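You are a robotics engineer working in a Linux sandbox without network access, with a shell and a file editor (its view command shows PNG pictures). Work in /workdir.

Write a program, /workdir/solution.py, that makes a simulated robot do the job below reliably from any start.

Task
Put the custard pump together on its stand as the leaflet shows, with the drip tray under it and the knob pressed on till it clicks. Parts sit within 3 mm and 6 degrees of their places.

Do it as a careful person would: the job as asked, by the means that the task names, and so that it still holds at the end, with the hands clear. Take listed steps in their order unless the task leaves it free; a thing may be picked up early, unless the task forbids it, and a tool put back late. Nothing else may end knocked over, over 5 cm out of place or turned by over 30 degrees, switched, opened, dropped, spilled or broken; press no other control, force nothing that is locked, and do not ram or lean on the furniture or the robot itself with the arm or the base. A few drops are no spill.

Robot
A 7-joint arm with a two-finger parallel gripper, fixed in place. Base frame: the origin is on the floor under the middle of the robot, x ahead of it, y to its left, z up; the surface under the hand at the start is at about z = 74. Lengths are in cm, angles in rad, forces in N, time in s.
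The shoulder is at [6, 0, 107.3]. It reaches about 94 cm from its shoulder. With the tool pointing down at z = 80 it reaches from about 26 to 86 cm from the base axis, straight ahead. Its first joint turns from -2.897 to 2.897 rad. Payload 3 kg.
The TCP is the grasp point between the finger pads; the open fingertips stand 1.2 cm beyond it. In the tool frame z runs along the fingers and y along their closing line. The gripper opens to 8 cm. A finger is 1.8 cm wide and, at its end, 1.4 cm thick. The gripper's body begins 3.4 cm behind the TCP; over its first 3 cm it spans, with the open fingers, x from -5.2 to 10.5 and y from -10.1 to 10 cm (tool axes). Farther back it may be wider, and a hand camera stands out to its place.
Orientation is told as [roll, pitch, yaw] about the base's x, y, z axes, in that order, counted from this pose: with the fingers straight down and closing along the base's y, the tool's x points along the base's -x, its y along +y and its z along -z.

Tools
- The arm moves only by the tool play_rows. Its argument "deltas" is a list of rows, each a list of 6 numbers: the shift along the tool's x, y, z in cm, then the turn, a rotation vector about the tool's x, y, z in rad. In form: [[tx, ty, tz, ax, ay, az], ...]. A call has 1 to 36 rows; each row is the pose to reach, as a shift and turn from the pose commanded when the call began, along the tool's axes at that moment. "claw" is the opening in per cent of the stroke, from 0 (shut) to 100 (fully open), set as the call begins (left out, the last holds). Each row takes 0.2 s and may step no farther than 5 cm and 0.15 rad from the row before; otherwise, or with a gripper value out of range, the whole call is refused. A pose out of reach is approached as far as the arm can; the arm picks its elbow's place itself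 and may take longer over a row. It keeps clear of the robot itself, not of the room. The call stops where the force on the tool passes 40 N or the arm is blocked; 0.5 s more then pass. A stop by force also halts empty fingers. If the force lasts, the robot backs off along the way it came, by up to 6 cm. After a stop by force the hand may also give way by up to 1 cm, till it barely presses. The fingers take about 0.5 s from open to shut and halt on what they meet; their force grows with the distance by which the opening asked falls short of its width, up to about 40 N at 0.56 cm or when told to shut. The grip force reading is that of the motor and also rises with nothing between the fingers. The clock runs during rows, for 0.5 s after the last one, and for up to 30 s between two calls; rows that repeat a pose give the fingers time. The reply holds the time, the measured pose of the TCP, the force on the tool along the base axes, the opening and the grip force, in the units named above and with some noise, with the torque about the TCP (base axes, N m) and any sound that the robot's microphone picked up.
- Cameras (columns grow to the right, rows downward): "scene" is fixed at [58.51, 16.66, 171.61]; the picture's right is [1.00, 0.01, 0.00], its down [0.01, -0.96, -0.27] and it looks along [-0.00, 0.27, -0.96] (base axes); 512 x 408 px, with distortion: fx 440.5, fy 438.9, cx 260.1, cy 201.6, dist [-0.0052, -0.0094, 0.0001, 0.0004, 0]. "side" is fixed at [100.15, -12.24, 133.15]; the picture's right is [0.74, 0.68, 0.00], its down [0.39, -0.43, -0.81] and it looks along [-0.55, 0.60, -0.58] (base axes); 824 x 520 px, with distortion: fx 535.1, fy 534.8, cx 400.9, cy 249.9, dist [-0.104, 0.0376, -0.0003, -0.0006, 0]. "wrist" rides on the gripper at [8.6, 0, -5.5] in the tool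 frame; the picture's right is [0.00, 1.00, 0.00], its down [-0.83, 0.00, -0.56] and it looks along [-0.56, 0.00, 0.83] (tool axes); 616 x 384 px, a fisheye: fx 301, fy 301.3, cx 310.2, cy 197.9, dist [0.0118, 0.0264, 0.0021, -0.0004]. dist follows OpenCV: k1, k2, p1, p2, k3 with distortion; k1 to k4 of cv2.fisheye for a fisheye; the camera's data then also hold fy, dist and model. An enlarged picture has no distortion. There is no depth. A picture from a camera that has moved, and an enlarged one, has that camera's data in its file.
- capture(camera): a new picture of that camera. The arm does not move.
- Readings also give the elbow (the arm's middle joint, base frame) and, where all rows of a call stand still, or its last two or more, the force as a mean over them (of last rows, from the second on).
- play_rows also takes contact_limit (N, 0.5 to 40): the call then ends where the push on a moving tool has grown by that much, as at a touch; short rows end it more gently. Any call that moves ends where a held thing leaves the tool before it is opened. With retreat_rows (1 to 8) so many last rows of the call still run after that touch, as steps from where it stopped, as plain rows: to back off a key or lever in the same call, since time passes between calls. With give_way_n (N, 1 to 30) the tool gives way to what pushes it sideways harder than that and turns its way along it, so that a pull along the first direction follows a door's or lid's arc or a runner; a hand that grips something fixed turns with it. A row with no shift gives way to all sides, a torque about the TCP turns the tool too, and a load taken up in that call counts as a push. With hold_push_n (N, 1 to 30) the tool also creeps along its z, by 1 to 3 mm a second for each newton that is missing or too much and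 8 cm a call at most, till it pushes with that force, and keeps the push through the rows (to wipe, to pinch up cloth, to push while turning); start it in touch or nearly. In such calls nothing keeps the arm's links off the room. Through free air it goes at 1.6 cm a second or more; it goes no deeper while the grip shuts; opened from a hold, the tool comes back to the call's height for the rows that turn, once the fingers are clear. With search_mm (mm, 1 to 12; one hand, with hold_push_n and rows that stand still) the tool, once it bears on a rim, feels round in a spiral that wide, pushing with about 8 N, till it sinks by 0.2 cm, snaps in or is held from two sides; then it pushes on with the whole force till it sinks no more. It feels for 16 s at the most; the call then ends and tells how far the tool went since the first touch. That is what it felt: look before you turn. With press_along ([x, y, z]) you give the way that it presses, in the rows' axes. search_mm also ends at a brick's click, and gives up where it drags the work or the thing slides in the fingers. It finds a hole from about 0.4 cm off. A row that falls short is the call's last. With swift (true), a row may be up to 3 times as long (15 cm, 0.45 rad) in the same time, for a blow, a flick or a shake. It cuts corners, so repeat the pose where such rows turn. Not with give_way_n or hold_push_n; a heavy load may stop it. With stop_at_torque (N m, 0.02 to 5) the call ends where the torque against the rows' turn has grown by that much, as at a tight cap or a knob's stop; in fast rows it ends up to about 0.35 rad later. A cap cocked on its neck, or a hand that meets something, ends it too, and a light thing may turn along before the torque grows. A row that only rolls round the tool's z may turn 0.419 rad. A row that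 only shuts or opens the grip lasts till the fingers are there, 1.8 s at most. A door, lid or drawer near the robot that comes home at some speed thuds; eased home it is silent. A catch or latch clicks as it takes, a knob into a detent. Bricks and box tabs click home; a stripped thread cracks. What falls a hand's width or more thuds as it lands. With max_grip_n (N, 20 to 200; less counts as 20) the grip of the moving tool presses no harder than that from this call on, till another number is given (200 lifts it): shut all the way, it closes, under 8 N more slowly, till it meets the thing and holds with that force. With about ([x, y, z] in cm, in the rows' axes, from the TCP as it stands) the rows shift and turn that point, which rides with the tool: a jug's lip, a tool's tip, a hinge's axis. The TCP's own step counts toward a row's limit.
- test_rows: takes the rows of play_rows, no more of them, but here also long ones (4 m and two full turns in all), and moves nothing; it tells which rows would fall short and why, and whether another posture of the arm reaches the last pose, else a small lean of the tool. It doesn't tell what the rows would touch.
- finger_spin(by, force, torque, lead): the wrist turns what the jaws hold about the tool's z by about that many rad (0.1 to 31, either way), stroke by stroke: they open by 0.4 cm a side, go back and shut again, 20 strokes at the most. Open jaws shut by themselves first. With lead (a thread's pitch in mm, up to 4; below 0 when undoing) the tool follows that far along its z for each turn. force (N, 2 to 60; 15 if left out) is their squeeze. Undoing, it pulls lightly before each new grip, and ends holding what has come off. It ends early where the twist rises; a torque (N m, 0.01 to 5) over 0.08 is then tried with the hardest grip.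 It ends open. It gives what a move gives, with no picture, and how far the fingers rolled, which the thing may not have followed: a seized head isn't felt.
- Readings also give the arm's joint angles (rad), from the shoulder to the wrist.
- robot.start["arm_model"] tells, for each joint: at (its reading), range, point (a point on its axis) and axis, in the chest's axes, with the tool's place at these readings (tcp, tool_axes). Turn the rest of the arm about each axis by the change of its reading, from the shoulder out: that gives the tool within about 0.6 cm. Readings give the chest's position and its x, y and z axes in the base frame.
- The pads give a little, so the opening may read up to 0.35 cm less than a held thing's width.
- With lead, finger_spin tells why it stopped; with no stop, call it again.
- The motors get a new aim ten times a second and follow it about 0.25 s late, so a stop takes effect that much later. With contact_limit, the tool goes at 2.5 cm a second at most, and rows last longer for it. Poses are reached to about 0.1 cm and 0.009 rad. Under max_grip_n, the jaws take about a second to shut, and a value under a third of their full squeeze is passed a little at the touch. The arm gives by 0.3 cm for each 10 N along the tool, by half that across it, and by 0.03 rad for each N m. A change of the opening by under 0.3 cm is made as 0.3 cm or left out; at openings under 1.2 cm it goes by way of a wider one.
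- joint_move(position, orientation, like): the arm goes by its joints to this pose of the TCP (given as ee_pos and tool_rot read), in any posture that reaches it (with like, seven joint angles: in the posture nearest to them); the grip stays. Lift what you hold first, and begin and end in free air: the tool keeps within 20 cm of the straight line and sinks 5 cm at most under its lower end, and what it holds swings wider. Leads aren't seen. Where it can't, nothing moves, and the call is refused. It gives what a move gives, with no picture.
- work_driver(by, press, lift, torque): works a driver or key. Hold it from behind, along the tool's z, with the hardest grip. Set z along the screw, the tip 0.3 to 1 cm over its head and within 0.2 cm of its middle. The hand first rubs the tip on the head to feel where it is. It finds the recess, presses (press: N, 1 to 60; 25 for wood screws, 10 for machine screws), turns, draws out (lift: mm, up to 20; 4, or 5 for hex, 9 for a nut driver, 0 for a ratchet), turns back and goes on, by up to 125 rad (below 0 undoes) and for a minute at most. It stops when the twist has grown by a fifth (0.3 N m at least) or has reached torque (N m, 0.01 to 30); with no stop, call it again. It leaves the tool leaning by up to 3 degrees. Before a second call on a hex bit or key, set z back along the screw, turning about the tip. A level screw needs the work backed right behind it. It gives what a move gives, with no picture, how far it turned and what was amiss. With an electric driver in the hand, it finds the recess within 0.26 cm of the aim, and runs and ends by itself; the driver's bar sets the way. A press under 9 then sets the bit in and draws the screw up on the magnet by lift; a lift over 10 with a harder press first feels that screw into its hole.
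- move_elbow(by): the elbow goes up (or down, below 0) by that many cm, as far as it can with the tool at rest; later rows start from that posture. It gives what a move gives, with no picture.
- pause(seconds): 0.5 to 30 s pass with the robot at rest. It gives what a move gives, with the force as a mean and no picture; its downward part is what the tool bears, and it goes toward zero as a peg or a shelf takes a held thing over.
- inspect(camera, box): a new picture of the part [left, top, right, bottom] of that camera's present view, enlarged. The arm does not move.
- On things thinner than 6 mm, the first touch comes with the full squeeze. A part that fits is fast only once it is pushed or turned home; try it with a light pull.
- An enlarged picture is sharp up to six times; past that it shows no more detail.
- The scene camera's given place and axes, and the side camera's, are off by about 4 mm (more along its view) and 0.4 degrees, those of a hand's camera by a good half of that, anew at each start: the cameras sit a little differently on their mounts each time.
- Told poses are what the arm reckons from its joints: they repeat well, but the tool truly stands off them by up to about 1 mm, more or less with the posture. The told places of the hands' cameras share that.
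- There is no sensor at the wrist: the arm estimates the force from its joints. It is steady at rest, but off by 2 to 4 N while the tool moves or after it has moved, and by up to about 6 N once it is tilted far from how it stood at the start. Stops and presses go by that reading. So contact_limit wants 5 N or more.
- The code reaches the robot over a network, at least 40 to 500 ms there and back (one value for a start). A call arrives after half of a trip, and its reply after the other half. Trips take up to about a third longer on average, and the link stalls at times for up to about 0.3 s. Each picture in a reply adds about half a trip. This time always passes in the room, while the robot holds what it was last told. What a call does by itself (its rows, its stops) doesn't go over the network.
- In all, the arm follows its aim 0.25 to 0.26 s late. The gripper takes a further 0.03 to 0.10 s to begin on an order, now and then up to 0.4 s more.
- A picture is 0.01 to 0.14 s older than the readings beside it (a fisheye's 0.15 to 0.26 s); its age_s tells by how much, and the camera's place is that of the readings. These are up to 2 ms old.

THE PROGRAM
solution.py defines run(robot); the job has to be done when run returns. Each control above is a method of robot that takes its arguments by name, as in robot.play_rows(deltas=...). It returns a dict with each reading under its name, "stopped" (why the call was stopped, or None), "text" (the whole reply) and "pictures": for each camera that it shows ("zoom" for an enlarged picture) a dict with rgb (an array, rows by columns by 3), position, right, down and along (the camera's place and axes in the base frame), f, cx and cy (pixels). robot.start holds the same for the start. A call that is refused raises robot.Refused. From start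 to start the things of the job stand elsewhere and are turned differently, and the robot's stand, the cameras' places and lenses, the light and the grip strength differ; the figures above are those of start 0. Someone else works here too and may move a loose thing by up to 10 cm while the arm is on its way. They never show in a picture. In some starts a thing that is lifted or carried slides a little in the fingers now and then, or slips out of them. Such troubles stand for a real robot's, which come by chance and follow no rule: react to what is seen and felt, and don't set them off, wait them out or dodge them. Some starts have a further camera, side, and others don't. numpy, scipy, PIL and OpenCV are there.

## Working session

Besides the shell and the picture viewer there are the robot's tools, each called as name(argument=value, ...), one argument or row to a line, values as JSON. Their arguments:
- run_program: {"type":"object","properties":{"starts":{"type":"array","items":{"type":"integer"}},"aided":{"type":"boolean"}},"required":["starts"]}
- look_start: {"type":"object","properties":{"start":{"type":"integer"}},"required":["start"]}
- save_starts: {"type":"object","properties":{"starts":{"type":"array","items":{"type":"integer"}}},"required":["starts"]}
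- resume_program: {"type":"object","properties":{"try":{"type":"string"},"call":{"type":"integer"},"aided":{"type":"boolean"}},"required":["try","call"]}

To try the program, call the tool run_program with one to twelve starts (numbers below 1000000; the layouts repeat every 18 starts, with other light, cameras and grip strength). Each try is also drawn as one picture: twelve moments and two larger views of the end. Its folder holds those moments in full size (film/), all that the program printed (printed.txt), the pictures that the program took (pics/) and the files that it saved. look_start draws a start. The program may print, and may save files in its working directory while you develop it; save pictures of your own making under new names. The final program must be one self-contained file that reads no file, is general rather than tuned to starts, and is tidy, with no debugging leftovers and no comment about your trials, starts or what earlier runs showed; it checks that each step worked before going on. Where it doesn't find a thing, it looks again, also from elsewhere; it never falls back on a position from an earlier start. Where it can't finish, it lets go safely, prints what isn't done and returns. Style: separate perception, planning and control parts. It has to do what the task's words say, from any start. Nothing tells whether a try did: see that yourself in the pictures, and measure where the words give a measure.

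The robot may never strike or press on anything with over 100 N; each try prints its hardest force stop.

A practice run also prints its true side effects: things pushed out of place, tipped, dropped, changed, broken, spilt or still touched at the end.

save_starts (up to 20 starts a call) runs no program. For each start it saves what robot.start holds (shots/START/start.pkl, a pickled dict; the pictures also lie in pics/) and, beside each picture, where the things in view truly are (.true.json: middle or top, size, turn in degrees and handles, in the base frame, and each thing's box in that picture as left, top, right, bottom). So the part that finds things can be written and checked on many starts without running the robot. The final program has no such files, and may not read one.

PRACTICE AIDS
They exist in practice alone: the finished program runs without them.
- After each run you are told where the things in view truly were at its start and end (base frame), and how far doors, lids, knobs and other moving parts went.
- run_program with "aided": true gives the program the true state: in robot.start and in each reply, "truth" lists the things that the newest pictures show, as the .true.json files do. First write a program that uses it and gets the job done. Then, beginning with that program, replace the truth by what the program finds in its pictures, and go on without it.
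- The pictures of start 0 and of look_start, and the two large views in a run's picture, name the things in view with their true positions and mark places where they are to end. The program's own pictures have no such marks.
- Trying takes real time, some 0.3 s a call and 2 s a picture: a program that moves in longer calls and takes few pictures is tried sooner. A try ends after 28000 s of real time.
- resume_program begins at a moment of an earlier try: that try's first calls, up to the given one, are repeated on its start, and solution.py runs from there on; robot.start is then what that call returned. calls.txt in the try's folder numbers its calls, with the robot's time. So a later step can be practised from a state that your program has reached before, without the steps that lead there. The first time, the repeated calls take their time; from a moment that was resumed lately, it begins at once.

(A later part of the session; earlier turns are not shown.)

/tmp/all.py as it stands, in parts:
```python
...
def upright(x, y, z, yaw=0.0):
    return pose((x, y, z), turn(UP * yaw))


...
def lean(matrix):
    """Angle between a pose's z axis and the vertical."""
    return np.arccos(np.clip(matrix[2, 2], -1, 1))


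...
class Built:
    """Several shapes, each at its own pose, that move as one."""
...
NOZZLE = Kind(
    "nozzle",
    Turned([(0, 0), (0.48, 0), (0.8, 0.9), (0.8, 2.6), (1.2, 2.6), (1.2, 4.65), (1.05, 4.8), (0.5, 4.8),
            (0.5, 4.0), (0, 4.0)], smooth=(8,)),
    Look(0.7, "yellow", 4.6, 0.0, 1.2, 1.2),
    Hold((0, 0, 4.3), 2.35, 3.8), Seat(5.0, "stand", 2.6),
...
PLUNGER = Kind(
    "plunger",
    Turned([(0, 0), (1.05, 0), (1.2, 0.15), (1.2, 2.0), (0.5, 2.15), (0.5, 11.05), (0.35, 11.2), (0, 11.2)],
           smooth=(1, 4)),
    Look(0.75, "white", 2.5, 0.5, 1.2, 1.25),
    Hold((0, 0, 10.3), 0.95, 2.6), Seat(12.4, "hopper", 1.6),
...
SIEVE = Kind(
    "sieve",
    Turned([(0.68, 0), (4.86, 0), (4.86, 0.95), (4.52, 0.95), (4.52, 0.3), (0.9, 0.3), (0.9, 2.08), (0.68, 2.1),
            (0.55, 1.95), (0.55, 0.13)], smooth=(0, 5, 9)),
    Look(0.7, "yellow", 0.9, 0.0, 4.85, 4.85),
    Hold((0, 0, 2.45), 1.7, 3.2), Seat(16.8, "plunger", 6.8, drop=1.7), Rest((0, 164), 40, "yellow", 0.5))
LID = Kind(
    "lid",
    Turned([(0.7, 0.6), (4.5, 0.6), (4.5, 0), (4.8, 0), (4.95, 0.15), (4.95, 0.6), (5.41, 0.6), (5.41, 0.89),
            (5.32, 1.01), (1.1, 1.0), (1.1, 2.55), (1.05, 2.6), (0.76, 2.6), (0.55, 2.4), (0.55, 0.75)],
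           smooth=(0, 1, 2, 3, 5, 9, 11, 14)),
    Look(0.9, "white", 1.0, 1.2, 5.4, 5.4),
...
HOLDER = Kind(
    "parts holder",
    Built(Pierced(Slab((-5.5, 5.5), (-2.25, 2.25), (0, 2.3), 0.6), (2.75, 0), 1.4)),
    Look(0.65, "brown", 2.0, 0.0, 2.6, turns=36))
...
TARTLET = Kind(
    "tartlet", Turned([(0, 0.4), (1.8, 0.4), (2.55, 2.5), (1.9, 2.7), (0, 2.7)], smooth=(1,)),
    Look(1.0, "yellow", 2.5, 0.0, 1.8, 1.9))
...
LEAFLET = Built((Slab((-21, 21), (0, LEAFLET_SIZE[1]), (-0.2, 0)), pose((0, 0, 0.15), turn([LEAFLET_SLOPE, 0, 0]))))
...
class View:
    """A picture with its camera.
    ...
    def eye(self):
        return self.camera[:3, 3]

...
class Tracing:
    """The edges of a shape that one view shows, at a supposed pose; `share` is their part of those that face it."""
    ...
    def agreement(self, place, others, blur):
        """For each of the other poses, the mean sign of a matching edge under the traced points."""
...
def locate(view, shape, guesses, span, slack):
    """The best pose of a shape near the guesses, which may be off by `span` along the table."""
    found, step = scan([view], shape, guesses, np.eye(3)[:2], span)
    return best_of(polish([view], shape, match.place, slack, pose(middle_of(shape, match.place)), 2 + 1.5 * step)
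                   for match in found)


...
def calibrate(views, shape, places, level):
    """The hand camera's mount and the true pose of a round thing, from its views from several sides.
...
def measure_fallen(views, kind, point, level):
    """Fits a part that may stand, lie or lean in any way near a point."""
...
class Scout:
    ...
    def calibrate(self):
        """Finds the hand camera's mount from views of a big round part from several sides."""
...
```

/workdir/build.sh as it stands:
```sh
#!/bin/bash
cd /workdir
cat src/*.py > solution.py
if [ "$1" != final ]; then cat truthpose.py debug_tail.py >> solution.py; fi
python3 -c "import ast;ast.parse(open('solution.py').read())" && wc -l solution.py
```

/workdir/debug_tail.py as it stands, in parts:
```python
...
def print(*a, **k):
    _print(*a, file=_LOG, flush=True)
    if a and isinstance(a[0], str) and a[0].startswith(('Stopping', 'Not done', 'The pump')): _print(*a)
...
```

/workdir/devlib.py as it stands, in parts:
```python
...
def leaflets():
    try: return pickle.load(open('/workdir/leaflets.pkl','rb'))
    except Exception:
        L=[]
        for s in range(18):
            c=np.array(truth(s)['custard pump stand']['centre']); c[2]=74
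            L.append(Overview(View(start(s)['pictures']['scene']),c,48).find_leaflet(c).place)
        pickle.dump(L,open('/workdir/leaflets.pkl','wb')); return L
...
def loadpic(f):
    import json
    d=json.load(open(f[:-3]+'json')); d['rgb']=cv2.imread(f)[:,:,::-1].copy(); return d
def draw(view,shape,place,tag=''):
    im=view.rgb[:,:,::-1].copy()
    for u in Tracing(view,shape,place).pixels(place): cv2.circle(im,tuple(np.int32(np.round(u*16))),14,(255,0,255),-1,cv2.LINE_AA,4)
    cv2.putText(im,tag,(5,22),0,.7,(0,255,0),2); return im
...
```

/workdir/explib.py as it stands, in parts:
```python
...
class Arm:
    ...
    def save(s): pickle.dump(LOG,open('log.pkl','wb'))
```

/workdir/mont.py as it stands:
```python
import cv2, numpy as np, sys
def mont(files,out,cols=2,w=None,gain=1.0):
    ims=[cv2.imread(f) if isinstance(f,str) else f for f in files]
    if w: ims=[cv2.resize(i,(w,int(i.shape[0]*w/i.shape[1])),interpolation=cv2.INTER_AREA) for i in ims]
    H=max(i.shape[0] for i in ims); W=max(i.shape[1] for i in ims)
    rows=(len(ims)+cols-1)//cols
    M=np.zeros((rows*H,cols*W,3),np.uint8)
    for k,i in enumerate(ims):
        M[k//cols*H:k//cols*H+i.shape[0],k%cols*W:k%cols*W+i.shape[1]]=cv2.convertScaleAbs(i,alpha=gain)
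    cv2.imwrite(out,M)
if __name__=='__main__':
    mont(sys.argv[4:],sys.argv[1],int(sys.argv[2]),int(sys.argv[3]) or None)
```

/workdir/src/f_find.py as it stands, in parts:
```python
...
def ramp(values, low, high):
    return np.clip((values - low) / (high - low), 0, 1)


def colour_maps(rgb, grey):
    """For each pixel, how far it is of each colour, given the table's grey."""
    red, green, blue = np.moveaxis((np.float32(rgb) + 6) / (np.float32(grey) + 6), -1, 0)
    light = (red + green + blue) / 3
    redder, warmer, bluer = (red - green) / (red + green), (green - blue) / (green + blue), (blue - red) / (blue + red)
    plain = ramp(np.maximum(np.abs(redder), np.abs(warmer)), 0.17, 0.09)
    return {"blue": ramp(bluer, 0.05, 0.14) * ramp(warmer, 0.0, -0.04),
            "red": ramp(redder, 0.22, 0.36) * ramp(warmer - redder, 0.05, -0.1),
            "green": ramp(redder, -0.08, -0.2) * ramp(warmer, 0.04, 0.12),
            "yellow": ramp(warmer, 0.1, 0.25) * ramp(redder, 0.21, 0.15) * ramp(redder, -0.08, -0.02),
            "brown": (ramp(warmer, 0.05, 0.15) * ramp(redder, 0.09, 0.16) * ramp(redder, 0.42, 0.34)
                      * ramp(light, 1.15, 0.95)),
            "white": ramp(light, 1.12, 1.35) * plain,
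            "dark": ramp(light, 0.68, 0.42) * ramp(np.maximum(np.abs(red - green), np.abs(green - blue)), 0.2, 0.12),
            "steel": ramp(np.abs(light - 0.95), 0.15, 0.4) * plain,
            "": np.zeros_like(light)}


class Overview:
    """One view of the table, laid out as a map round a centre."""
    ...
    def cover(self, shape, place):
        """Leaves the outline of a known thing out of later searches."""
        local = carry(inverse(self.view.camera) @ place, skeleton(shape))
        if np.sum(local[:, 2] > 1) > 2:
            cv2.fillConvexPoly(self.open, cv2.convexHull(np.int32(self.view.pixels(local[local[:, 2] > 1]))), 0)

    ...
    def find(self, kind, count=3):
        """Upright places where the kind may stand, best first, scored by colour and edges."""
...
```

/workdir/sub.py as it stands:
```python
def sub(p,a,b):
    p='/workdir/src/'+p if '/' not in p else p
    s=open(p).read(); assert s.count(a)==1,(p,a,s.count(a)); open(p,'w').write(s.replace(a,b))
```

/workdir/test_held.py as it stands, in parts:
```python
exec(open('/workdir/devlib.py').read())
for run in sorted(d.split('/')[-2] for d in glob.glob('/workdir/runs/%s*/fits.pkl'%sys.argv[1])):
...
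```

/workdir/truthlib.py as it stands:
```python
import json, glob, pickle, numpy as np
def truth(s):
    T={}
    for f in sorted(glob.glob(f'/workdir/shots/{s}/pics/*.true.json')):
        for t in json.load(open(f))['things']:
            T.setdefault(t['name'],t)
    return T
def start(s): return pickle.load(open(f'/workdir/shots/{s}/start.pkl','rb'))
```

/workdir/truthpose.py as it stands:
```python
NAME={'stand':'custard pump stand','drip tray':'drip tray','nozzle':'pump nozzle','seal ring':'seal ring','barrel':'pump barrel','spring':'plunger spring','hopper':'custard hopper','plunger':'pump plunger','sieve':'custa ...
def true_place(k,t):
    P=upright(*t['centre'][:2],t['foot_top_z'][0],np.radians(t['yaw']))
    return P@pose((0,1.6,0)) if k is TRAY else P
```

```bash
cd /workdir && cat > /tmp/tart.py <<'EOF'
exec(open('/workdir/devlib.py').read())
import re
rows=[]
for d in sorted(glob.glob('/workdir/runs/03[3-7]_start*')):
    s=int(d.split('start')[-1]); T=truth(s%18); c=np.array(T['custard pump stand']['centre']); c[2]=74
    fs=[f for f in sorted(glob.glob(d+'/pics/00[4-9]_scene.png'))]
    v=View(loadpic(fs[0])); o=Overview(v,c,46); o.cover(LEAFLET,leaflets()[s%18])
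    sv=o.find(SIEVE,1); 
    for m in sv+o.find(LID,1): o.cover(LID.shape,m.place)
    t=o.find(TARTLET,6)
    for m in t[:4]: o.cover(TARTLET.shape,m.place)
    n=o.find(NOZZLE,2)
    sc=lambda ms,k: ([m.score for m in ms]+[0]*k)[:k]
    rows.append([s]+sc(t,5)[3:]+sc(sv,1)+sc(n,2))
r=np.array(rows); print('4th tartlet, 5th, sieve, nozzle, 2nd nozzle')
for j in range(1,6):
    o=np.argsort(r[:,j]); o=o[::-1] if j in(2,5) else o
    print(' '.join('%d:%.2f'%(r[i,0],r[i,j]) for i in o[:8]))
EOF
python3 /tmp/tart.py > /tmp/before.txt &
sleep 5; python3 - <<'EOF'
from sub import sub
sub('f_find.py', """            "yellow": ramp(warmer, 0.1, 0.25) * ramp(redder, 0.21, 0.15) * ramp(redder, -0.08, -0.02),
""", """            "yellow": (ramp(warmer, 0.1, 0.25) * ramp(redder, 0.21, 0.15) * ramp(redder, -0.08, -0.02)
                       * ramp(red - blue, 0.13, 0.25)),
""")
EOF
python3 /tmp/tart.py > /tmp/after.txt; wait; cat /tmp/before.txt /tmp/after.txt
```

```text
4th tartlet, 5th, sieve, nozzle, 2nd nozzle
50:0.61 78:0.62 69:0.75 82:0.77 59:0.79 30:0.85 46:1.00 44:1.06
74:1.01 36:0.95 67:0.93 61:0.92 31:0.92 32:0.92 66:0.88 54:0.88
44:0.61 44:0.61 69:1.28 81:1.29 47:1.29 67:1.29 74:1.30 37:1.30
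30:0.37 50:0.42 78:0.44 82:0.54 69:0.79 51:0.85 33:0.87 45:0.90
54:0.90 73:0.84 71:0.82 36:0.79 37:0.68 83:0.65 74:0.61 76:0.58
4th tartlet, 5th, sieve, nozzle, 2nd nozzle
50:0.61 78:0.62 69:0.75 82:0.77 59:0.79 30:0.85 46:1.00 44:1.06
66:0.88 48:0.79 56:0.75 31:0.74 43:0.74 77:0.73 72:0.73 69:0.72
44:0.61 44:0.61 69:1.28 81:1.29 47:1.29 67:1.29 37:1.30 31:1.30
30:0.37 78:0.40 50:0.42 82:0.74 69:0.79 51:0.86 33:0.87 45:0.90
65:0.56 38:0.54 39:0.47 71:0.47 52:0.47 56:0.46 76:0.46 63:0.45
```

```bash
cd /workdir && ./build.sh
```

```text
2660 solution.py
```

run_program(
  starts=[77,73,82,74],
  aided=true,
)

```text
start 77: the program ran to its end; ended at 695 s after 342 calls; force stops 0; side effects: none; picture: runs/038_start77/film.png
truly, at the start (base frame, cm): custard pump stand middle [63.6, 35.3, 77.8], turned -45.0 degrees; drip tray middle [62.8, 8.4, 74.9], turned 40.0 degrees; pump nozzle middle [70.2, 24.5, 76.4], turned -136.0 degrees; seal ring middle [76.5, 8.9, 74.4], turned 7.0 degrees; pump barrel middle [68.5, 13.9, 76.6], turned -47.0 degrees; plunger spring middle [54.6, 19.4, 75.3], turned -117.0 degrees; custard hopper middle [52.5, 51.3, 77.6], turned 114.0 degrees; pump plunger middle [81.0, 28.8, 80.1], turned -33.0 degrees; custard sieve middle [34.0, 43.3, 75.0], turned 7.0 degrees; hopper lid middle [43.7, 30.1, 75.3], turned -73.0 degrees; plunger knob middle [73.7, 17.0, 75.3], turned -72.0 degrees; tartlet middle [77.4, -5.4, 75.5], turned 135.0 degrees; tartlet middle [83.3, 0.6, 75.5], turned -175.0 degrees
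truly, at the end (base frame, cm): custard pump stand middle [63.6, 35.3, 77.8], turned -45.0 degrees; drip tray middle [61.2, 32.8, 76.4], turned -45.0 degrees; seal ring middle [62.2, 34.0, 82.0], turned 24.0 degrees; pump barrel middle [62.3, 33.9, 85.0], turned -18.0 degrees; custard hopper middle [62.3, 33.9, 89.8], turned 99.0 degrees; pump plunger middle [62.2, 33.9, 92.0], turned -29.0 degrees; custard sieve middle [62.3, 34.0, 91.9], turned -23.0 degrees; hopper lid middle [62.3, 34.0, 94.1], turned -69.0 degrees; plunger knob middle [62.3, 33.9, 98.0], turned -27.0 degrees; custard pump leaflet middle [83.2, 51.1, 87.3], turned -37.0 degrees; pump parts holder middle [78.6, 30.3, 75.1], turned -33.0 degrees
truly, parts that move: pink tart box inner wall turns from 90 (shut) to 0 (open) degrees: -0 at the start, -0 to -0 on the way, -0 at the end
The pump is assembled and the knob has clicked.

start 73: the program ran to its end; ended at 496 s after 279 calls; force stops 0; side effects: none; picture: runs/038_start73/film.png
truly, at the start (base frame, cm): custard pump stand middle [58.8, 44.6, 77.8], turned -45.0 degrees; drip tray middle [48.2, 29.8, 74.9], turned -65.0 degrees; pump nozzle middle [49.0, 50.4, 76.4], turned -123.0 degrees; seal ring middle [62.2, 25.5, 74.4], turned -151.0 degrees; pump barrel middle [83.4, 30.3, 76.6], turned 99.0 degrees; plunger spring middle [62.5, 16.6, 75.3], turned 162.0 degrees; custard hopper middle [43.6, 59.8, 77.6], turned -59.0 degrees; pump plunger middle [70.6, 31.3, 80.1], turned -40.0 degrees; custard sieve middle [27.2, 54.1, 75.0], turned -74.0 degrees; hopper lid middle [37.4, 40.5, 75.3], turned -93.0 degrees; plunger knob middle [68.5, 21.3, 75.3], turned -179.0 degrees; pump parts holder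 middle [68.4, 33.1, 75.1], turned -40.0 degrees
truly, at the end (base frame, cm): custard pump stand middle [58.8, 44.6, 77.8], turned -45.0 degrees; drip tray middle [56.3, 42.1, 76.4], turned -45.0 degrees; seal ring middle [57.4, 43.1, 82.0], turned -132.0 degrees; pump barrel middle [57.3, 43.1, 85.0], turned 113.0 degrees; custard hopper middle [57.3, 43.1, 89.8], turned -76.0 degrees; pump plunger middle [57.3, 43.2, 92.0], turned -14.0 degrees; custard sieve middle [57.3, 43.2, 91.9], turned -90.0 degrees; hopper lid middle [57.3, 43.2, 94.1], turned -93.0 degrees; plunger knob middle [57.3, 43.2, 97.9], turned -149.0 degrees; custard pump leaflet middle [73.5, 59.9, 87.3], turned -44.0 degrees; pump parts holder middle [68.4, 33.1, 75.1], turned -40.0 degrees
truly, parts that move: pink tart box inner wall turns from 90 (shut) to 0 (open) degrees: -0 at the start, -0 to -0 on the way, -0 at the end
The pump is assembled and the knob has clicked.

start 82: the program ran to its end; ended at 518 s after 303 calls; force stops 0; side effects: none; picture: runs/038_start82/film.png
truly, at the start (base frame, cm): custard pump stand middle [61.1, 39.0, 77.8], turned -136.0 degrees; drip tray middle [65.9, 18.7, 74.9], turned -110.0 degrees; pump nozzle middle [76.2, 33.7, 76.4], turned -131.0 degrees; seal ring middle [51.8, 17.8, 74.4], turned -147.0 degrees; pump barrel middle [85.7, 22.3, 76.6], turned -27.0 degrees; plunger spring middle [78.9, 11.0, 75.3], turned -142.0 degrees; custard hopper middle [46.4, 54.9, 77.6], turned -149.0 degrees; pump plunger middle [74.9, 26.1, 80.1], turned -35.0 degrees; custard sieve middle [31.9, 45.3, 75.0], turned -53.0 degrees; hopper lid middle [44.0, 36.6, 75.3], turned -42.0 degrees; plunger knob middle [73.4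, 7.7, 75.3], turned 137.0 degrees; custard pump leaflet middle [73.0, 56.9, 87.3], turned -41.0 degrees
truly, at the end (base frame, cm): custard pump stand middle [61.1, 39.0, 77.8], turned -136.0 degrees; drip tray middle [58.6, 41.6, 76.4], turned -136.0 degrees; pump nozzle middle [59.7, 40.4, 81.4], turned -146.0 degrees; seal ring middle [59.7, 40.5, 82.0], turned -150.0 degrees; pump barrel middle [59.6, 40.4, 85.0], turned -11.0 degrees; plunger spring middle [59.6, 40.4, 85.1], turned -122.0 degrees; custard hopper middle [59.6, 40.4, 89.8], turned -166.0 degrees; pump plunger middle [59.6, 40.4, 92.0], turned -29.0 degrees; custard sieve middle [59.7, 40.5, 91.9], turned -82.0 degrees; hopper lid middle [59.6, 40.5, 94.1], turned -41.0 degrees; plunger knob middle [59.6, 40.4, 97.9], turned 167.0 degrees; custard pump leaflet middle [73.0, 56.9, 87.3], turned -41.0 degrees; pump parts holder middle [72.6, 27.7, 75.1], turned -35.0 degrees
The pump is assembled and the knob has clicked.

start 74: the program ran to its end; ended at 453 s after 284 calls; force stops 0; side effects: none; picture: runs/038_start74/film.png
truly, at the start (base frame, cm): custard pump stand middle [54.4, 48.7, 77.8], turned -45.0 degrees; drip tray middle [45.1, 35.7, 74.9], turned -153.0 degrees; pump nozzle middle [73.3, 25.2, 76.4], turned 132.0 degrees; seal ring middle [65.1, 19.1, 74.4], turned -163.0 degrees; pump barrel middle [35.3, 45.2, 76.6], turned 0.0 degrees; plunger spring middle [70.4, 41.9, 75.3], turned -24.0 degrees; custard hopper middle [45.1, 60.7, 77.6], turned -41.0 degrees; pump plunger middle [65.2, 34.0, 80.1], turned -22.0 degrees; custard sieve middle [35.4, 68.2, 75.0], turned 44.0 degrees; hopper lid middle [26.4, 53.5, 75.3], turned 171.0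 degrees; plunger knob middle [55.6, 21.9, 75.3], turned 154.0 degrees; pump parts holder middle [62.6, 35.0, 75.1], turned -22.0 degrees
truly, at the end (base frame, cm): custard pump stand middle [54.4, 48.7, 77.8], turned -45.0 degrees; drip tray middle [51.9, 46.2, 76.4], turned -45.0 degrees; pump nozzle middle [53.0, 47.3, 81.4], turned 177.0 degrees; seal ring middle [53.0, 47.2, 82.0], turned -155.0 degrees; pump barrel middle [53.0, 47.3, 85.0], turned -15.0 degrees; plunger spring middle [52.9, 47.3, 85.1], turned 11.0 degrees; custard hopper middle [53.0, 47.3, 89.8], turned -57.0 degrees; pump plunger middle [53.1, 47.3, 92.0], turned 0.0 degrees; custard sieve middle [53.0, 47.3, 91.9], turned 29.0 degrees; hopper lid middle [53.0, 47.3, 94.1], turned 126.0 degrees; plunger knob middle [53.1, 47.3, 97.9], turned 170.0 degrees; pump parts holder middle [62.6, 35.0, 75.1], turned -22.0 degrees; custard pump leaflet middle [70.8, 70.4, 87.3], turned -29.0 degrees
The pump is assembled and the knob has clicked.
```

```bash
cd /workdir && N=22 W=130 ./S 038
```

```text
== 038_start73 real time 508 cpu 108
Looking again: the sieve is not as it was.
== 038_start74 real time 498 cpu 112
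PUT_ASIDE drip tray (after #38)
== 038_start77 real time 665 cpu 187
Looking again: the drip tray has slipped out of the fingers.
Looking again: the fingers did not close on the barrel.
Looking again: the lid has slipped out of the fingers.
== 038_start82 real time 496 cpu 92
Looking again: the fingers did not close on the seal ring.
TAMP seal ring (after #138)
```

```bash
cd /workdir && for s in 82 77 73; do echo "== $s"; ls runs/037_start$s/pics | grep "scene.png" | tr '\n' ' '; echo; done; sed -n 108,135p runs/037_start82/calls.txt | tr '\n' ';'; echo; sed -n 95,130p runs/037_start73/calls.txt | tr '\n' ';'; tail -12 runs/037_start73/calls.txt | tr '\n' ';'; grep -a "passed its limit" runs/03[6-8]*/log.txt | head
```

```text
== 82
000_scene.png 001_scene.png 003_scene.png 008_scene.png 009_scene.png 142_scene.png 143_scene.png 286_scene.png 287_scene.png 
== 77
000_scene.png 001_scene.png 003_scene.png 007_scene.png 008_scene.png 080_scene.png 082_scene.png 226_scene.png 227_scene.png 246_scene.png 273_scene.png 274_scene.png 380_scene.png 381_scene.png 404_scene.png 438_scene.png 439_scene.png 463_scene.png 519_scene.png 520_scene.png 543_scene.png 555_scene.png 556_scene.png 578_scene.png 579_scene.png 601_scene.png 685_scene.png 686_scene.png 702_scene.png 
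== 73
000_scene.png 001_scene.png 003_scene.png 005_scene.png 006_scene.png 
108 179.4 s play_rows;109 184.1 s play_rows;110 187.8 s play_rows;111 189.0 s play_rows;112 191.3 s play_rows;113 194.1 s play_rows;114 195.8 s joint_move;115 197.2 s joint_move;116 198.6 s play_rows;117 198.9 s capture;118 200.3 s capture;119 202.1 s inspect;120 204.0 s capture;121 207.0 s joint_move;122 209.0 s joint_move;123 211.8 s play_rows;124 212.0 s inspect;125 217.4 s joint_move;126 217.6 s inspect;127 230.3 s play_rows;128 233.5 s joint_move;129 235.1 s play_rows;130 235.3 s inspect;131 235.9 s capture;132 238.4 s play_rows;133 241.3 s play_rows;134 242.5 s play_rows;135 242.7 s inspect;
95 167.0 s capture;96 171.1 s play_rows;97 172.9 s play_rows;98 174.9 s play_rows;99 176.0 s play_rows;100 177.2 s play_rows;101 178.3 s play_rows;102 180.6 s play_rows;103 180.9 s inspect;104 183.3 s play_rows;105 185.0 s joint_move;106 186.4 s joint_move;107 188.1 s play_rows;108 188.3 s inspect;109 189.0 s capture;110 190.8 s play_rows;111 193.8 s play_rows;112 195.5 s play_rows;113 195.7 s inspect;114 198.0 s play_rows;115 198.2 s capture;116 202.2 s play_rows;117 202.4 s inspect;118 202.9 s inspect;119 203.6 s capture;120 207.3 s play_rows;121 209.0 s play_rows;122 211.3 s play_rows;123 212.9 s play_rows;124 214.0 s play_rows;125 216.4 s play_rows;126 216.6 s inspect;127 219.5 s play_rows;128 221.8 s joint_move;129 224.5 s play_rows;130 224.7 s inspect;249 423.8 s play_rows;250 424.0 s inspect;251 424.5 s inspect;252 425.2 s capture;253 426.9 s play_rows;254 428.7 s play_rows;255 431.1 s play_rows;256 434.1 s play_rows;257 435.0 s play_rows;258 437.6 s play_rows;259 437.8 s inspect;260 440.4 s play_rows;
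```

```bash
cd /workdir && sed -n 88,116p runs/037_start82/calls.txt | tr '\n' ';'; echo; P=runs/037_start82/pics; ls $P | grep png | awk -F_ '$1>105 && $1<165' | tr '\n' ' '; python3 mont.py /tmp/m.png 4 320 $(ls $P/*zoom.png | awk -F'[/_]' '$5>118 && $5<162'); grep -a -B12 -A3 "did not close" runs/038_start82/log.txt | cut -c1-170
```

```text
88 150.0 s play_rows;89 151.6 s joint_move;90 153.1 s joint_move;91 155.0 s play_rows;92 155.3 s inspect;93 155.9 s capture;94 157.8 s play_rows;95 160.8 s play_rows;96 161.9 s play_rows;97 162.2 s inspect;98 164.4 s play_rows;99 164.6 s capture;100 168.2 s play_rows;101 168.4 s inspect;102 168.9 s inspect;103 169.6 s capture;104 173.1 s play_rows;105 174.8 s play_rows;106 177.1 s play_rows;107 178.2 s play_rows;108 179.4 s play_rows;109 184.1 s play_rows;110 187.8 s play_rows;111 189.0 s play_rows;112 191.3 s play_rows;113 194.1 s play_rows;114 195.8 s joint_move;115 197.2 s joint_move;116 198.6 s play_rows;
107_zoom.png 113_zoom.png 114_wrist.png 119_zoom.png 121_wrist.png 123_zoom.png 124_zoom.png 125_wrist.png 142_scene.png 143_scene.png 144_zoom.png 145_side.png 150_zoom.png 152_zoom.png 157_zoom.png 158_wrist.png 163_zoom.png   #90 play_[1] {'claw': 18.12} t151 [59.64, 40.42, 90.28] F[-1.0, -0.7, -0.1] w1.40/0 q3=-0.02 
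  #91 joint[0]  t153 [57.18, 27.51, 90.38] F[-1.1, 0.3, 0.2] w1.40/0 q3=-0.01 
  #92 joint[0]  t154 [52.24, 16.36, 90.35] F[-1.8, 0.5, -0.1] w1.40/0 q3=-0.07 
  #93 play_[6]  t156 [52.26, 16.37, 82.6] F[-1.5, 0.0, 1.7] w1.40/0 q3=0.01 
  #94 inspect wrist
   resting seal ring 0.51 moved [-0.11 -0.02 -0.  ] err [-0.04 -0.03  0.01] tilt 0.0/0
  #95 capture wrist
  #96 play_[5]  t159 [52.09, 16.38, 80.08] F[-0.8, 0.0, 1.4] w1.40/0 q3=0.01 
  #97 play_[11] {'contact_limit': 7} t162 [52.15, 16.35, 75.61] F[-2.1, -0.8, 1.7] w1.40/0 q3=0.01 
  #98 play_[1] {'claw': 0.0} t163 [52.15, 16.36, 75.62] F[-2.1, -0.8, 1.8] w0.00/28 q3=0.01 
  #99 play_[1] {'claw': 18.12} t164 [52.15, 16.35, 75.62] F[-2.1, -0.8, 1.7] w1.40/0 q3=0.01 
  #100 play_[8]  t166 [52.12, 16.35, 82.57] F[-1.0, -0.6, -0.6] w1.40/0 q3=0.01 
Looking again: the fingers did not close on the seal ring.
FREE_HAND  (after #100)
SURVEY seal ring (after #100)
  #101 play_[10]  t169 [52.14, 16.46, 106.01] F[-1.0, -0.3, 0.7] w1.40/0 q3=0.02 
```

View /tmp/m.png

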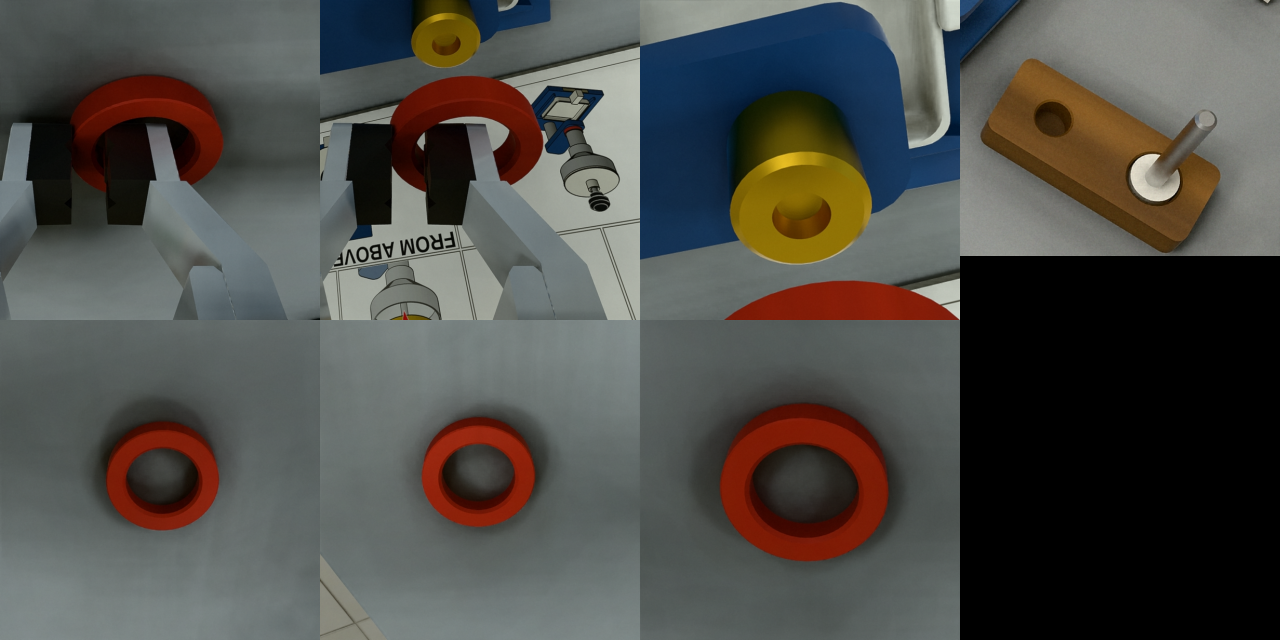

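```bash
cd /workdir && cat > solution.py <<'EOF'
def run(robot):
    s=robot.start; print(s['ee_pos'],s['wrist_force'],s['wrist_torque'],s['gripper_width'],s['grasp_force'],s['stopped'])
    robot.inspect(camera='wrist',box=[250,170,400,320])
    for dz in (0,-0.05,-0.05,-0.1):
        s=robot.play_rows(deltas=[[0,0,dz,0,0,0]]*2); print(s['ee_pos'],s['wrist_force'],s['wrist_torque'],s['gripper_width'],s['grasp_force'],s['stopped'])
EOF
grep -a -A14 "held seal ring.*/0.[1-9]" runs/038_start7[347]/log.txt | grep "play_" | cut -d/ -f3- | cut -c1-150
```

```text
log.txt-  #98 play_[4]  t182 [56.35, 44.18, 89.34] F[-0.3, -0.3, 0.5] w0.84/42 q3=0.13 
log.txt-  #99 play_[5]  t184 [56.34, 44.21, 85.94] F[-1.3, -1.3, 1.4] w0.84/42 q3=0.12 
log.txt-  #100 play_[7] {'contact_limit': 7} t186 [56.37, 44.22, 85.04] F[-1.2, -0.6, 3.8] w0.84/42 q3=0.12 
log.txt-  #101 play_[2]  t188 [56.31, 44.13, 85.05] F[-0.3, 0.2, 0.8] w0.84/42 q3=0.12 
log.txt-  #102 play_[1] {'claw': 18.12} t189 [56.31, 44.12, 85.06] F[-0.2, 0.2, 0.7] w1.45/0 q3=0.12 
log.txt-  #103 play_[8]  t191 [56.33, 44.18, 92.04] F[-0.6, 0.1, -1.1] w1.45/0 q3=0.14 
log.txt-  #118 play_[4]  t207 [54.02, 46.29, 89.02] F[-0.3, -1.5, -0.7] w0.83/37 q3=0.20 
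log.txt-  #119 play_[5]  t208 [53.95, 46.3, 85.61] F[0.7, -0.8, -0.2] w0.83/37 q3=0.19 
log.txt-  #120 play_[7] {'contact_limit': 7} t210 [54.07, 46.2, 85.04] F[-0.8, -0.9, -1.7] w0.83/37 q3=0.18 stopped in row 7: CONTACT
log.txt-  #121 play_[3] {'contact_limit': 7} t212 [54.02, 46.18, 85.03] F[-2.5, 1.4, 1.7] w0.83/37 q3=0.19 
log.txt-  #122 play_[2]  t213 [53.98, 46.1, 85.1] F[-0.4, 1.8, 0.1] w0.86/37 q3=0.18 
log.txt-  #123 play_[1] {'claw': 18.12} t214 [53.98, 46.04, 85.03] F[0.0, -1.8, -0.2] w1.46/0 q3=0.18 
log.txt-  #126 play_[4]  t282 [61.45, 35.21, 89.29] F[-0.5, 2.3, 1.6] w0.85/34 q3=0.14 
log.txt-  #127 play_[5]  t284 [61.4, 35.2, 85.87] F[1.3, 2.4, -0.7] w0.85/33 q3=0.13 
log.txt-  #128 play_[7] {'contact_limit': 7} t287 [61.5, 35.13, 85.03] F[0.8, 2.4, 2.5] w0.85/33 q3=0.13 
log.txt-  #129 play_[2]  t288 [61.5, 35.13, 85.03] F[0.9, 2.9, 3.4] w0.85/33 q3=0.13 
log.txt-  #130 play_[1] {'claw': 18.12} t289 [61.51, 35.12, 85.03] F[0.3, 1.2, 3.9] w1.45/0 q3=0.13 
log.txt-  #131 play_[8]  t292 [61.53, 35.13, 91.94] F[0.4, 2.1, 0.2] w1.45/0 q3=0.14 
```

resume_program(
  try="037_start82",
  call=107,
)

```text
start 82: the program ran to its end; ended at 183 s after 5 calls; force stops 0; side effects: cp nozzle is still touched; cp seal is still touched; picture: runs/039_start82/film.png
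truly, at the start (base frame, cm): custard pump stand middle [61.1, 39.0, 77.8], turned -136.0 degrees; drip tray middle [65.9, 18.7, 74.9], turned -110.0 degrees; pump nozzle middle [76.2, 33.7, 76.4], turned -131.0 degrees; seal ring middle [51.8, 17.8, 74.4], turned -147.0 degrees; pump barrel middle [85.7, 22.3, 76.6], turned -27.0 degrees; plunger spring middle [78.9, 11.0, 75.3], turned -142.0 degrees; custard hopper middle [46.4, 54.9, 77.6], turned -149.0 degrees; pump plunger middle [74.9, 26.1, 80.1], turned -35.0 degrees; custard sieve middle [31.9, 45.3, 75.0], turned -53.0 degrees; hopper lid middle [44.0, 36.6, 75.3], turned -42.0 degrees; plunger knob middle [73.4, 7.7, 75.3], turned 137.0 degrees; custard pump leaflet middle [73.0, 56.9, 87.3], turned -41.0 degrees
truly, at the end (base frame, cm): custard pump stand middle [61.1, 39.0, 77.8], turned -136.0 degrees; drip tray middle [58.6, 41.6, 76.4], turned -136.0 degrees; pump nozzle middle [59.7, 40.5, 81.4], turned -146.0 degrees; seal ring middle [59.7, 40.5, 83.9], turned -130.0 degrees; pump barrel middle [85.7, 22.3, 76.6], turned -27.0 degrees; plunger spring middle [78.9, 11.0, 75.3], turned -142.0 degrees; custard hopper middle [46.4, 54.9, 77.6], turned -149.0 degrees; pump plunger middle [74.9, 26.1, 80.1], turned -35.0 degrees; custard sieve middle [31.9, 45.3, 75.0], turned -53.0 degrees; hopper lid middle [44.0, 36.6, 75.3], turned -42.0 degrees; plunger knob middle [73.4, 7.7, 75.3], turned 137.0 degrees; pump parts holder middle [72.6, 27.7, 75.1], turned -35.0 degrees; custard pump leaflet middle [73.0, 56.9, 87.3], turned -41.0 degrees; tartlet middle [89.2, 6.5, 75.5], turned -125.0 degrees; tartlet middle [95.2, 12.4, 75.5], turned -75.0 degrees
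[60.41, 39.27, 85.04] [0.6, -0.5, 2.9] [0.11, 0.14, 0.17] 0.84 37.8 None
[60.41, 39.27, 85.04] [1.0, -0.4, 3.1] [0.12, 0.13, 0.15] 0.84 38.2 None
[60.41, 39.27, 85.04] [0.9, -0.4, 3.2] [0.14, 0.13, 0.16] 0.84 37.8 None
[60.41, 39.27, 85.04] [0.9, -0.6, 3.3] [0.12, 0.14, 0.15] 0.84 37.8 None
[60.38, 39.27, 85.04] [-1.0, 0.5, 1.7] [0.02, 0.07, 0.13] 0.84 37.3 None
```

```bash
cd /workdir && grep -a -A30 "did not close on the seal" runs/038_start82/log.txt runs/036_start61/log.txt | grep "fallen" | cut -c1-150; grep -a -B6 "did not close on the seal" runs/036_start61/log.txt | cut -c1-130; P=runs/037_start77/pics; ls $P | grep png | awk -F_ '$1>205 && $1<300' | tr '\n' ' ' | sed 's/.png//g'; echo;  ls $P | grep png | awk -F_ '$1>370 && $1<760' | tr '\n' ' ' | sed 's/.png//g'
```

```text
     neigh #112 barrel 0.41 share 1.00 scale 19 moved 0.38 cpu 0.8
  #113 play_[5]  t218 [66.27, 37.46, 80.08] F[0.3, 0.6, 2.4] w1.43/0 q3=0.00 
  #114 play_[11] {'contact_limit': 7} t221 [66.26, 37.35, 75.53] F[0.1, -0.6, 0.9] w1.43/0 q3=0.00 
  #115 play_[1] {'claw': 0.0} t222 [66.25, 37.35, 75.53] F[-0.2, -0.7, 1.0] w0.00/19 q3=0.00 
  #116 play_[1] {'claw': 18.12} t223 [66.25, 37.35, 75.53] F[0.0, -0.5, 1.1] w1.39/0 q3=0.00 
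  #117 play_[8]  t225 [66.23, 37.43, 82.58] F[-0.4, 0.1, 1.2] w1.39/0 q3=0.00 
Looking again: the fingers did not close on the seal ring.
206_zoom 208_wrist 211_zoom 212_zoom 213_wrist 220_zoom 226_scene 227_scene 228_zoom 229_side 233_zoom 235_zoom 238_zoom 240_zoom 246_scene 247_side 250_wrist 251_zoom 256_zoom 261_zoom 265_zoom 268_zoom 273_scene 274_scene 275_zoom 276_side 280_zoom 282_zoom 285_zoom 287_zoom 290_zoom 292_zoom 295_zoom 296_wrist 
380_scene 381_scene 382_zoom 383_side 384_zoom 390_zoom 392_zoom 398_zoom 400_zoom 404_scene 405_zoom 406_side 407_zoom 411_zoom 413_zoom 415_zoom 418_zoom 421_wrist 422_zoom 423_zoom 429_zoom 431_zoom 438_scene 439_scene 440_zoom 441_zoom 442_side 443_zoom 449_zoom 451_zoom 453_zoom 455_zoom 463_scene 464_zoom 465_side 466_zoom 470_zoom 472_zoom 474_zoom 476_zoom 480_wrist 481_zoom 482_zoom 488_zoom 490_zoom 498_zoom 500_zoom 504_wrist 505_zoom 511_zoom 513_zoom 519_scene 520_scene 521_zoom 522_side 523_zoom 529_zoom 531_zoom 533_zoom 535_zoom 543_scene 544_zoom 545_side 546_zoom 550_zoom 552_zoom 555_scene 556_scene 557_zoom 558_side 559_zoom 565_zoom 567_zoom 569_zoom 571_zoom 578_scene 579_scene 580_zoom 581_side 582_zoom 588_zoom 590_zoom 592_zoom 594_zoom 601_scene 602_zoom 603_side 604_zoom 608_zoom 610_zoom 612_zoom 614_zoom 617_wrist 618_zoom 619_zoom 625_zoom 628_zoom 630_zoom 632_zoom 638_wrist 639_zoom 645_zoom 647_zoom 649_zoom 651_zoom 658_wrist 659_zoom 660_zoom 666_zoom 668_zoom 670_zoom 672_zoom 678_zoom 680_zoom 685_scene 686_scene 687_zoom 688_side 689_zoom 692_zoom 694_zoom 696_zoom 698_zoom 702_scene 703_zoom 704_side 705_zoom 709_zoom 712_zoom 717_zoom 719_zoom 722_zoom 723_wrist 727_zoom 730_wrist 732_zoom 733_wrist 738_zoom 743_zoom 744_wrist 748_zoom 750_wrist 752_zoom 753_zoom 754_wrist 
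```

View /workdir/runs/037_start77/film.png

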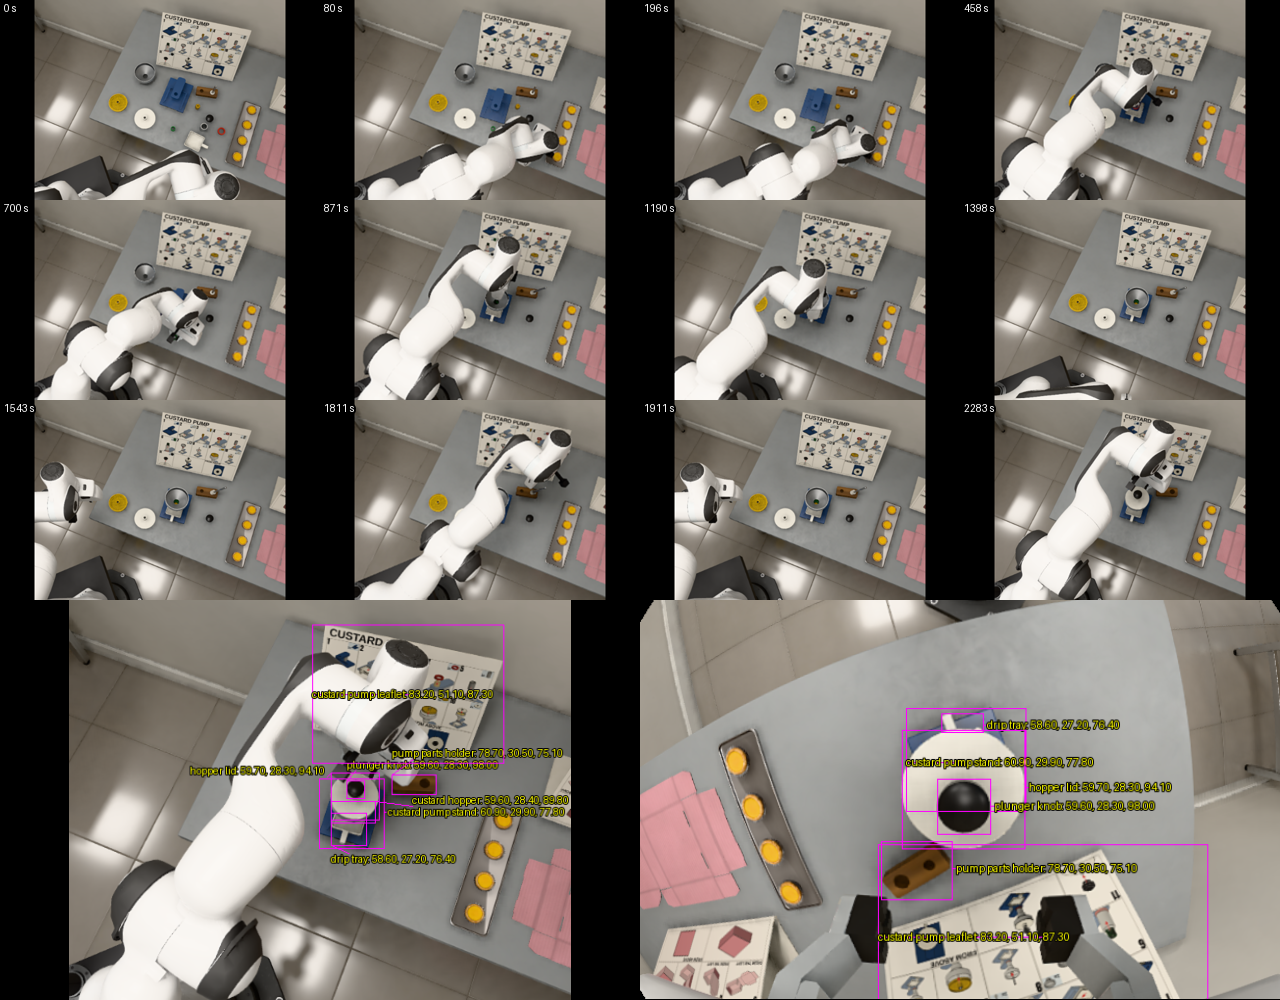

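```bash
cd /workdir && P=runs/037_start77/pics; python3 mont.py /tmp/m.png 6 213 $(for i in 220 233 235 240 256 265 382 390 392 398 400 411 415 429 431 449 453 470 474 488 498 692 709 712; do ls $P/${i}_zoom.png; done)
```

```text
(no output)
```

View /tmp/m.png

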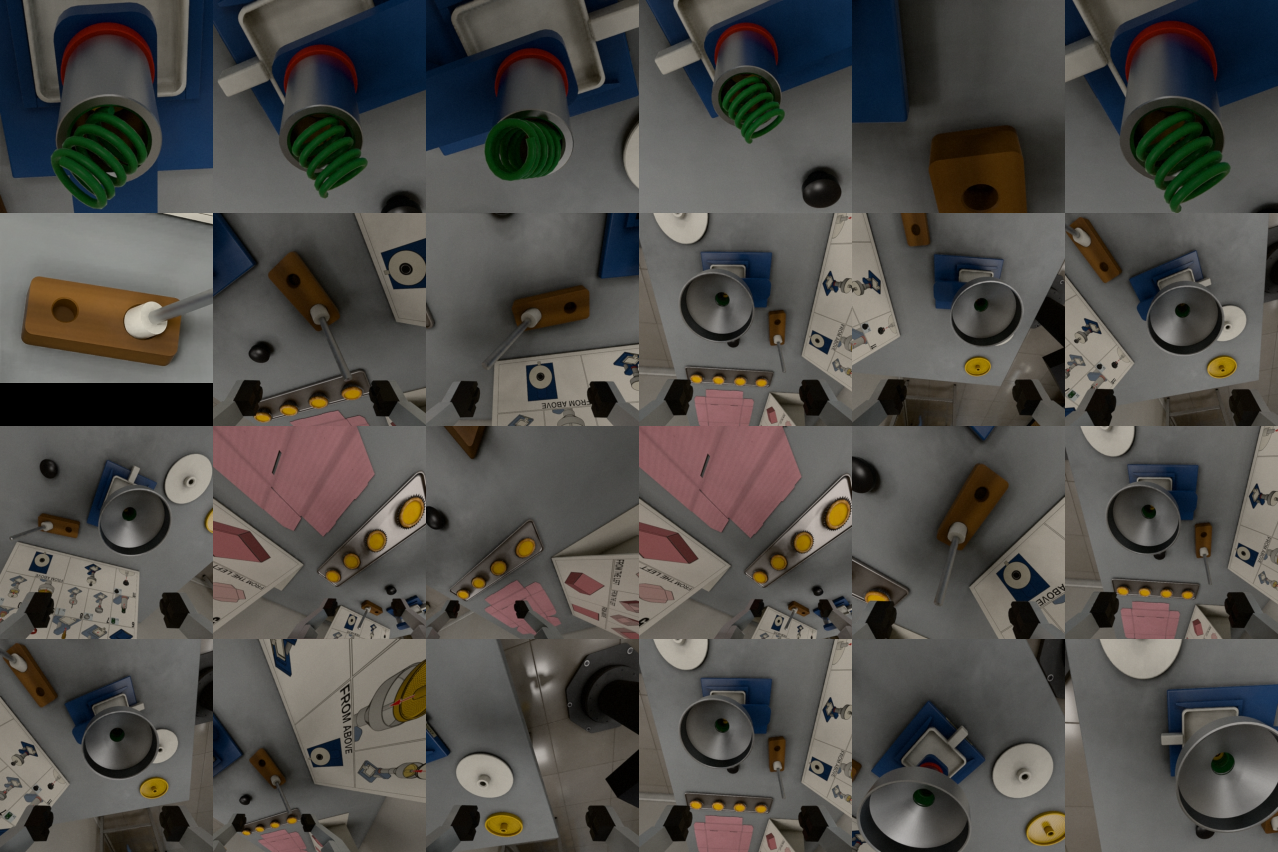

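```bash
cd /workdir && ls runs/037_start77/pics | grep png | awk -F_ '$1>20 && $1<60' | tr '\n' ' ' | sed 's/.png//g'; cat >> devlib.py <<'EOF'
def recal(run,xy,kind=None):
    kind=kind or LID; views=[];places=[upright(*xy,74)]
    for f in sorted(glob.glob('/workdir/runs/%s/pics/0[2-7]?_zoom.png'%run)):
        v=View(loadpic(f))
        if v.eye[2]>105: continue
        m=locate(v,kind.shape,places[-1:],1.8,np.array([1,1,.3,0,0,0]))
        if m.score>.25: views.append(v); places.append(m.place)
        if len(views)==7: break
    return calibrate(views,kind.shape,places[1:],74.)[0]
EOF
cat > /tmp/p77.py <<'EOF'
exec(open('/workdir/devlib.py').read())
import os
run='037_start77'
if not os.path.exists('/tmp/m77.npy'): np.save('/tmp/m77.npy',recal(run,(43.7,30.1)))
mount=np.load('/tmp/m77.npy')
holder=upright(78.6,30.3,74,np.radians(-33)); ims=[]
for pair in ((390,392),(449,451)):
  for hyaw in (-33,-26):
    holder=upright(78.7,30.4,74,np.radians(hyaw))
    views=[View(loadpic('/workdir/runs/%s/pics/%d_zoom.png'%(run,n)),mount) for n in pair]
    for v in views: v.screens=Built((HOLDER.shape,holder))
    m=measure_fallen(views,PLUNGER,np.array([81,28.8,74.]),74.)
    print(pair,hyaw,round(m.score,2),m.place[:3,3],np.degrees(lean(m.place)),[round(float(Tracing(v,PLUNGER.shape,m.place).agreement(m.place,m.place[None],1.5)[0]),2) for v in views])
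  ims+=[cv2.resize(draw(v,PLUNGER.shape,m.place),(320,320),interpolation=cv2.INTER_AREA) for v in views]
cv2.imwrite('/tmp/m.png',np.hstack(ims))
EOF
python3 /tmp/p77.py
```

```text
021_zoom 022_zoom 026_zoom 030_zoom 034_zoom 036_zoom 041_zoom 046_zoom 049_zoom 055_zoom 056_wrist (390, 392) -33 0.09 [85.13 30.23 75.  ] 76.63888050704625 [0.05, 0.13]
(390, 392) -26 0.08 [82.2  31.04 85.91] 146.72767373744267 [0.02, 0.29]
(449, 451) -33 0.19 [80.88 27.94 76.25] 64.9448816539804 [0.31, 0.0]
(449, 451) -26 0.17 [80.51 26.13 75.9 ] 48.32959734416881 [0.24, 0.15]
```

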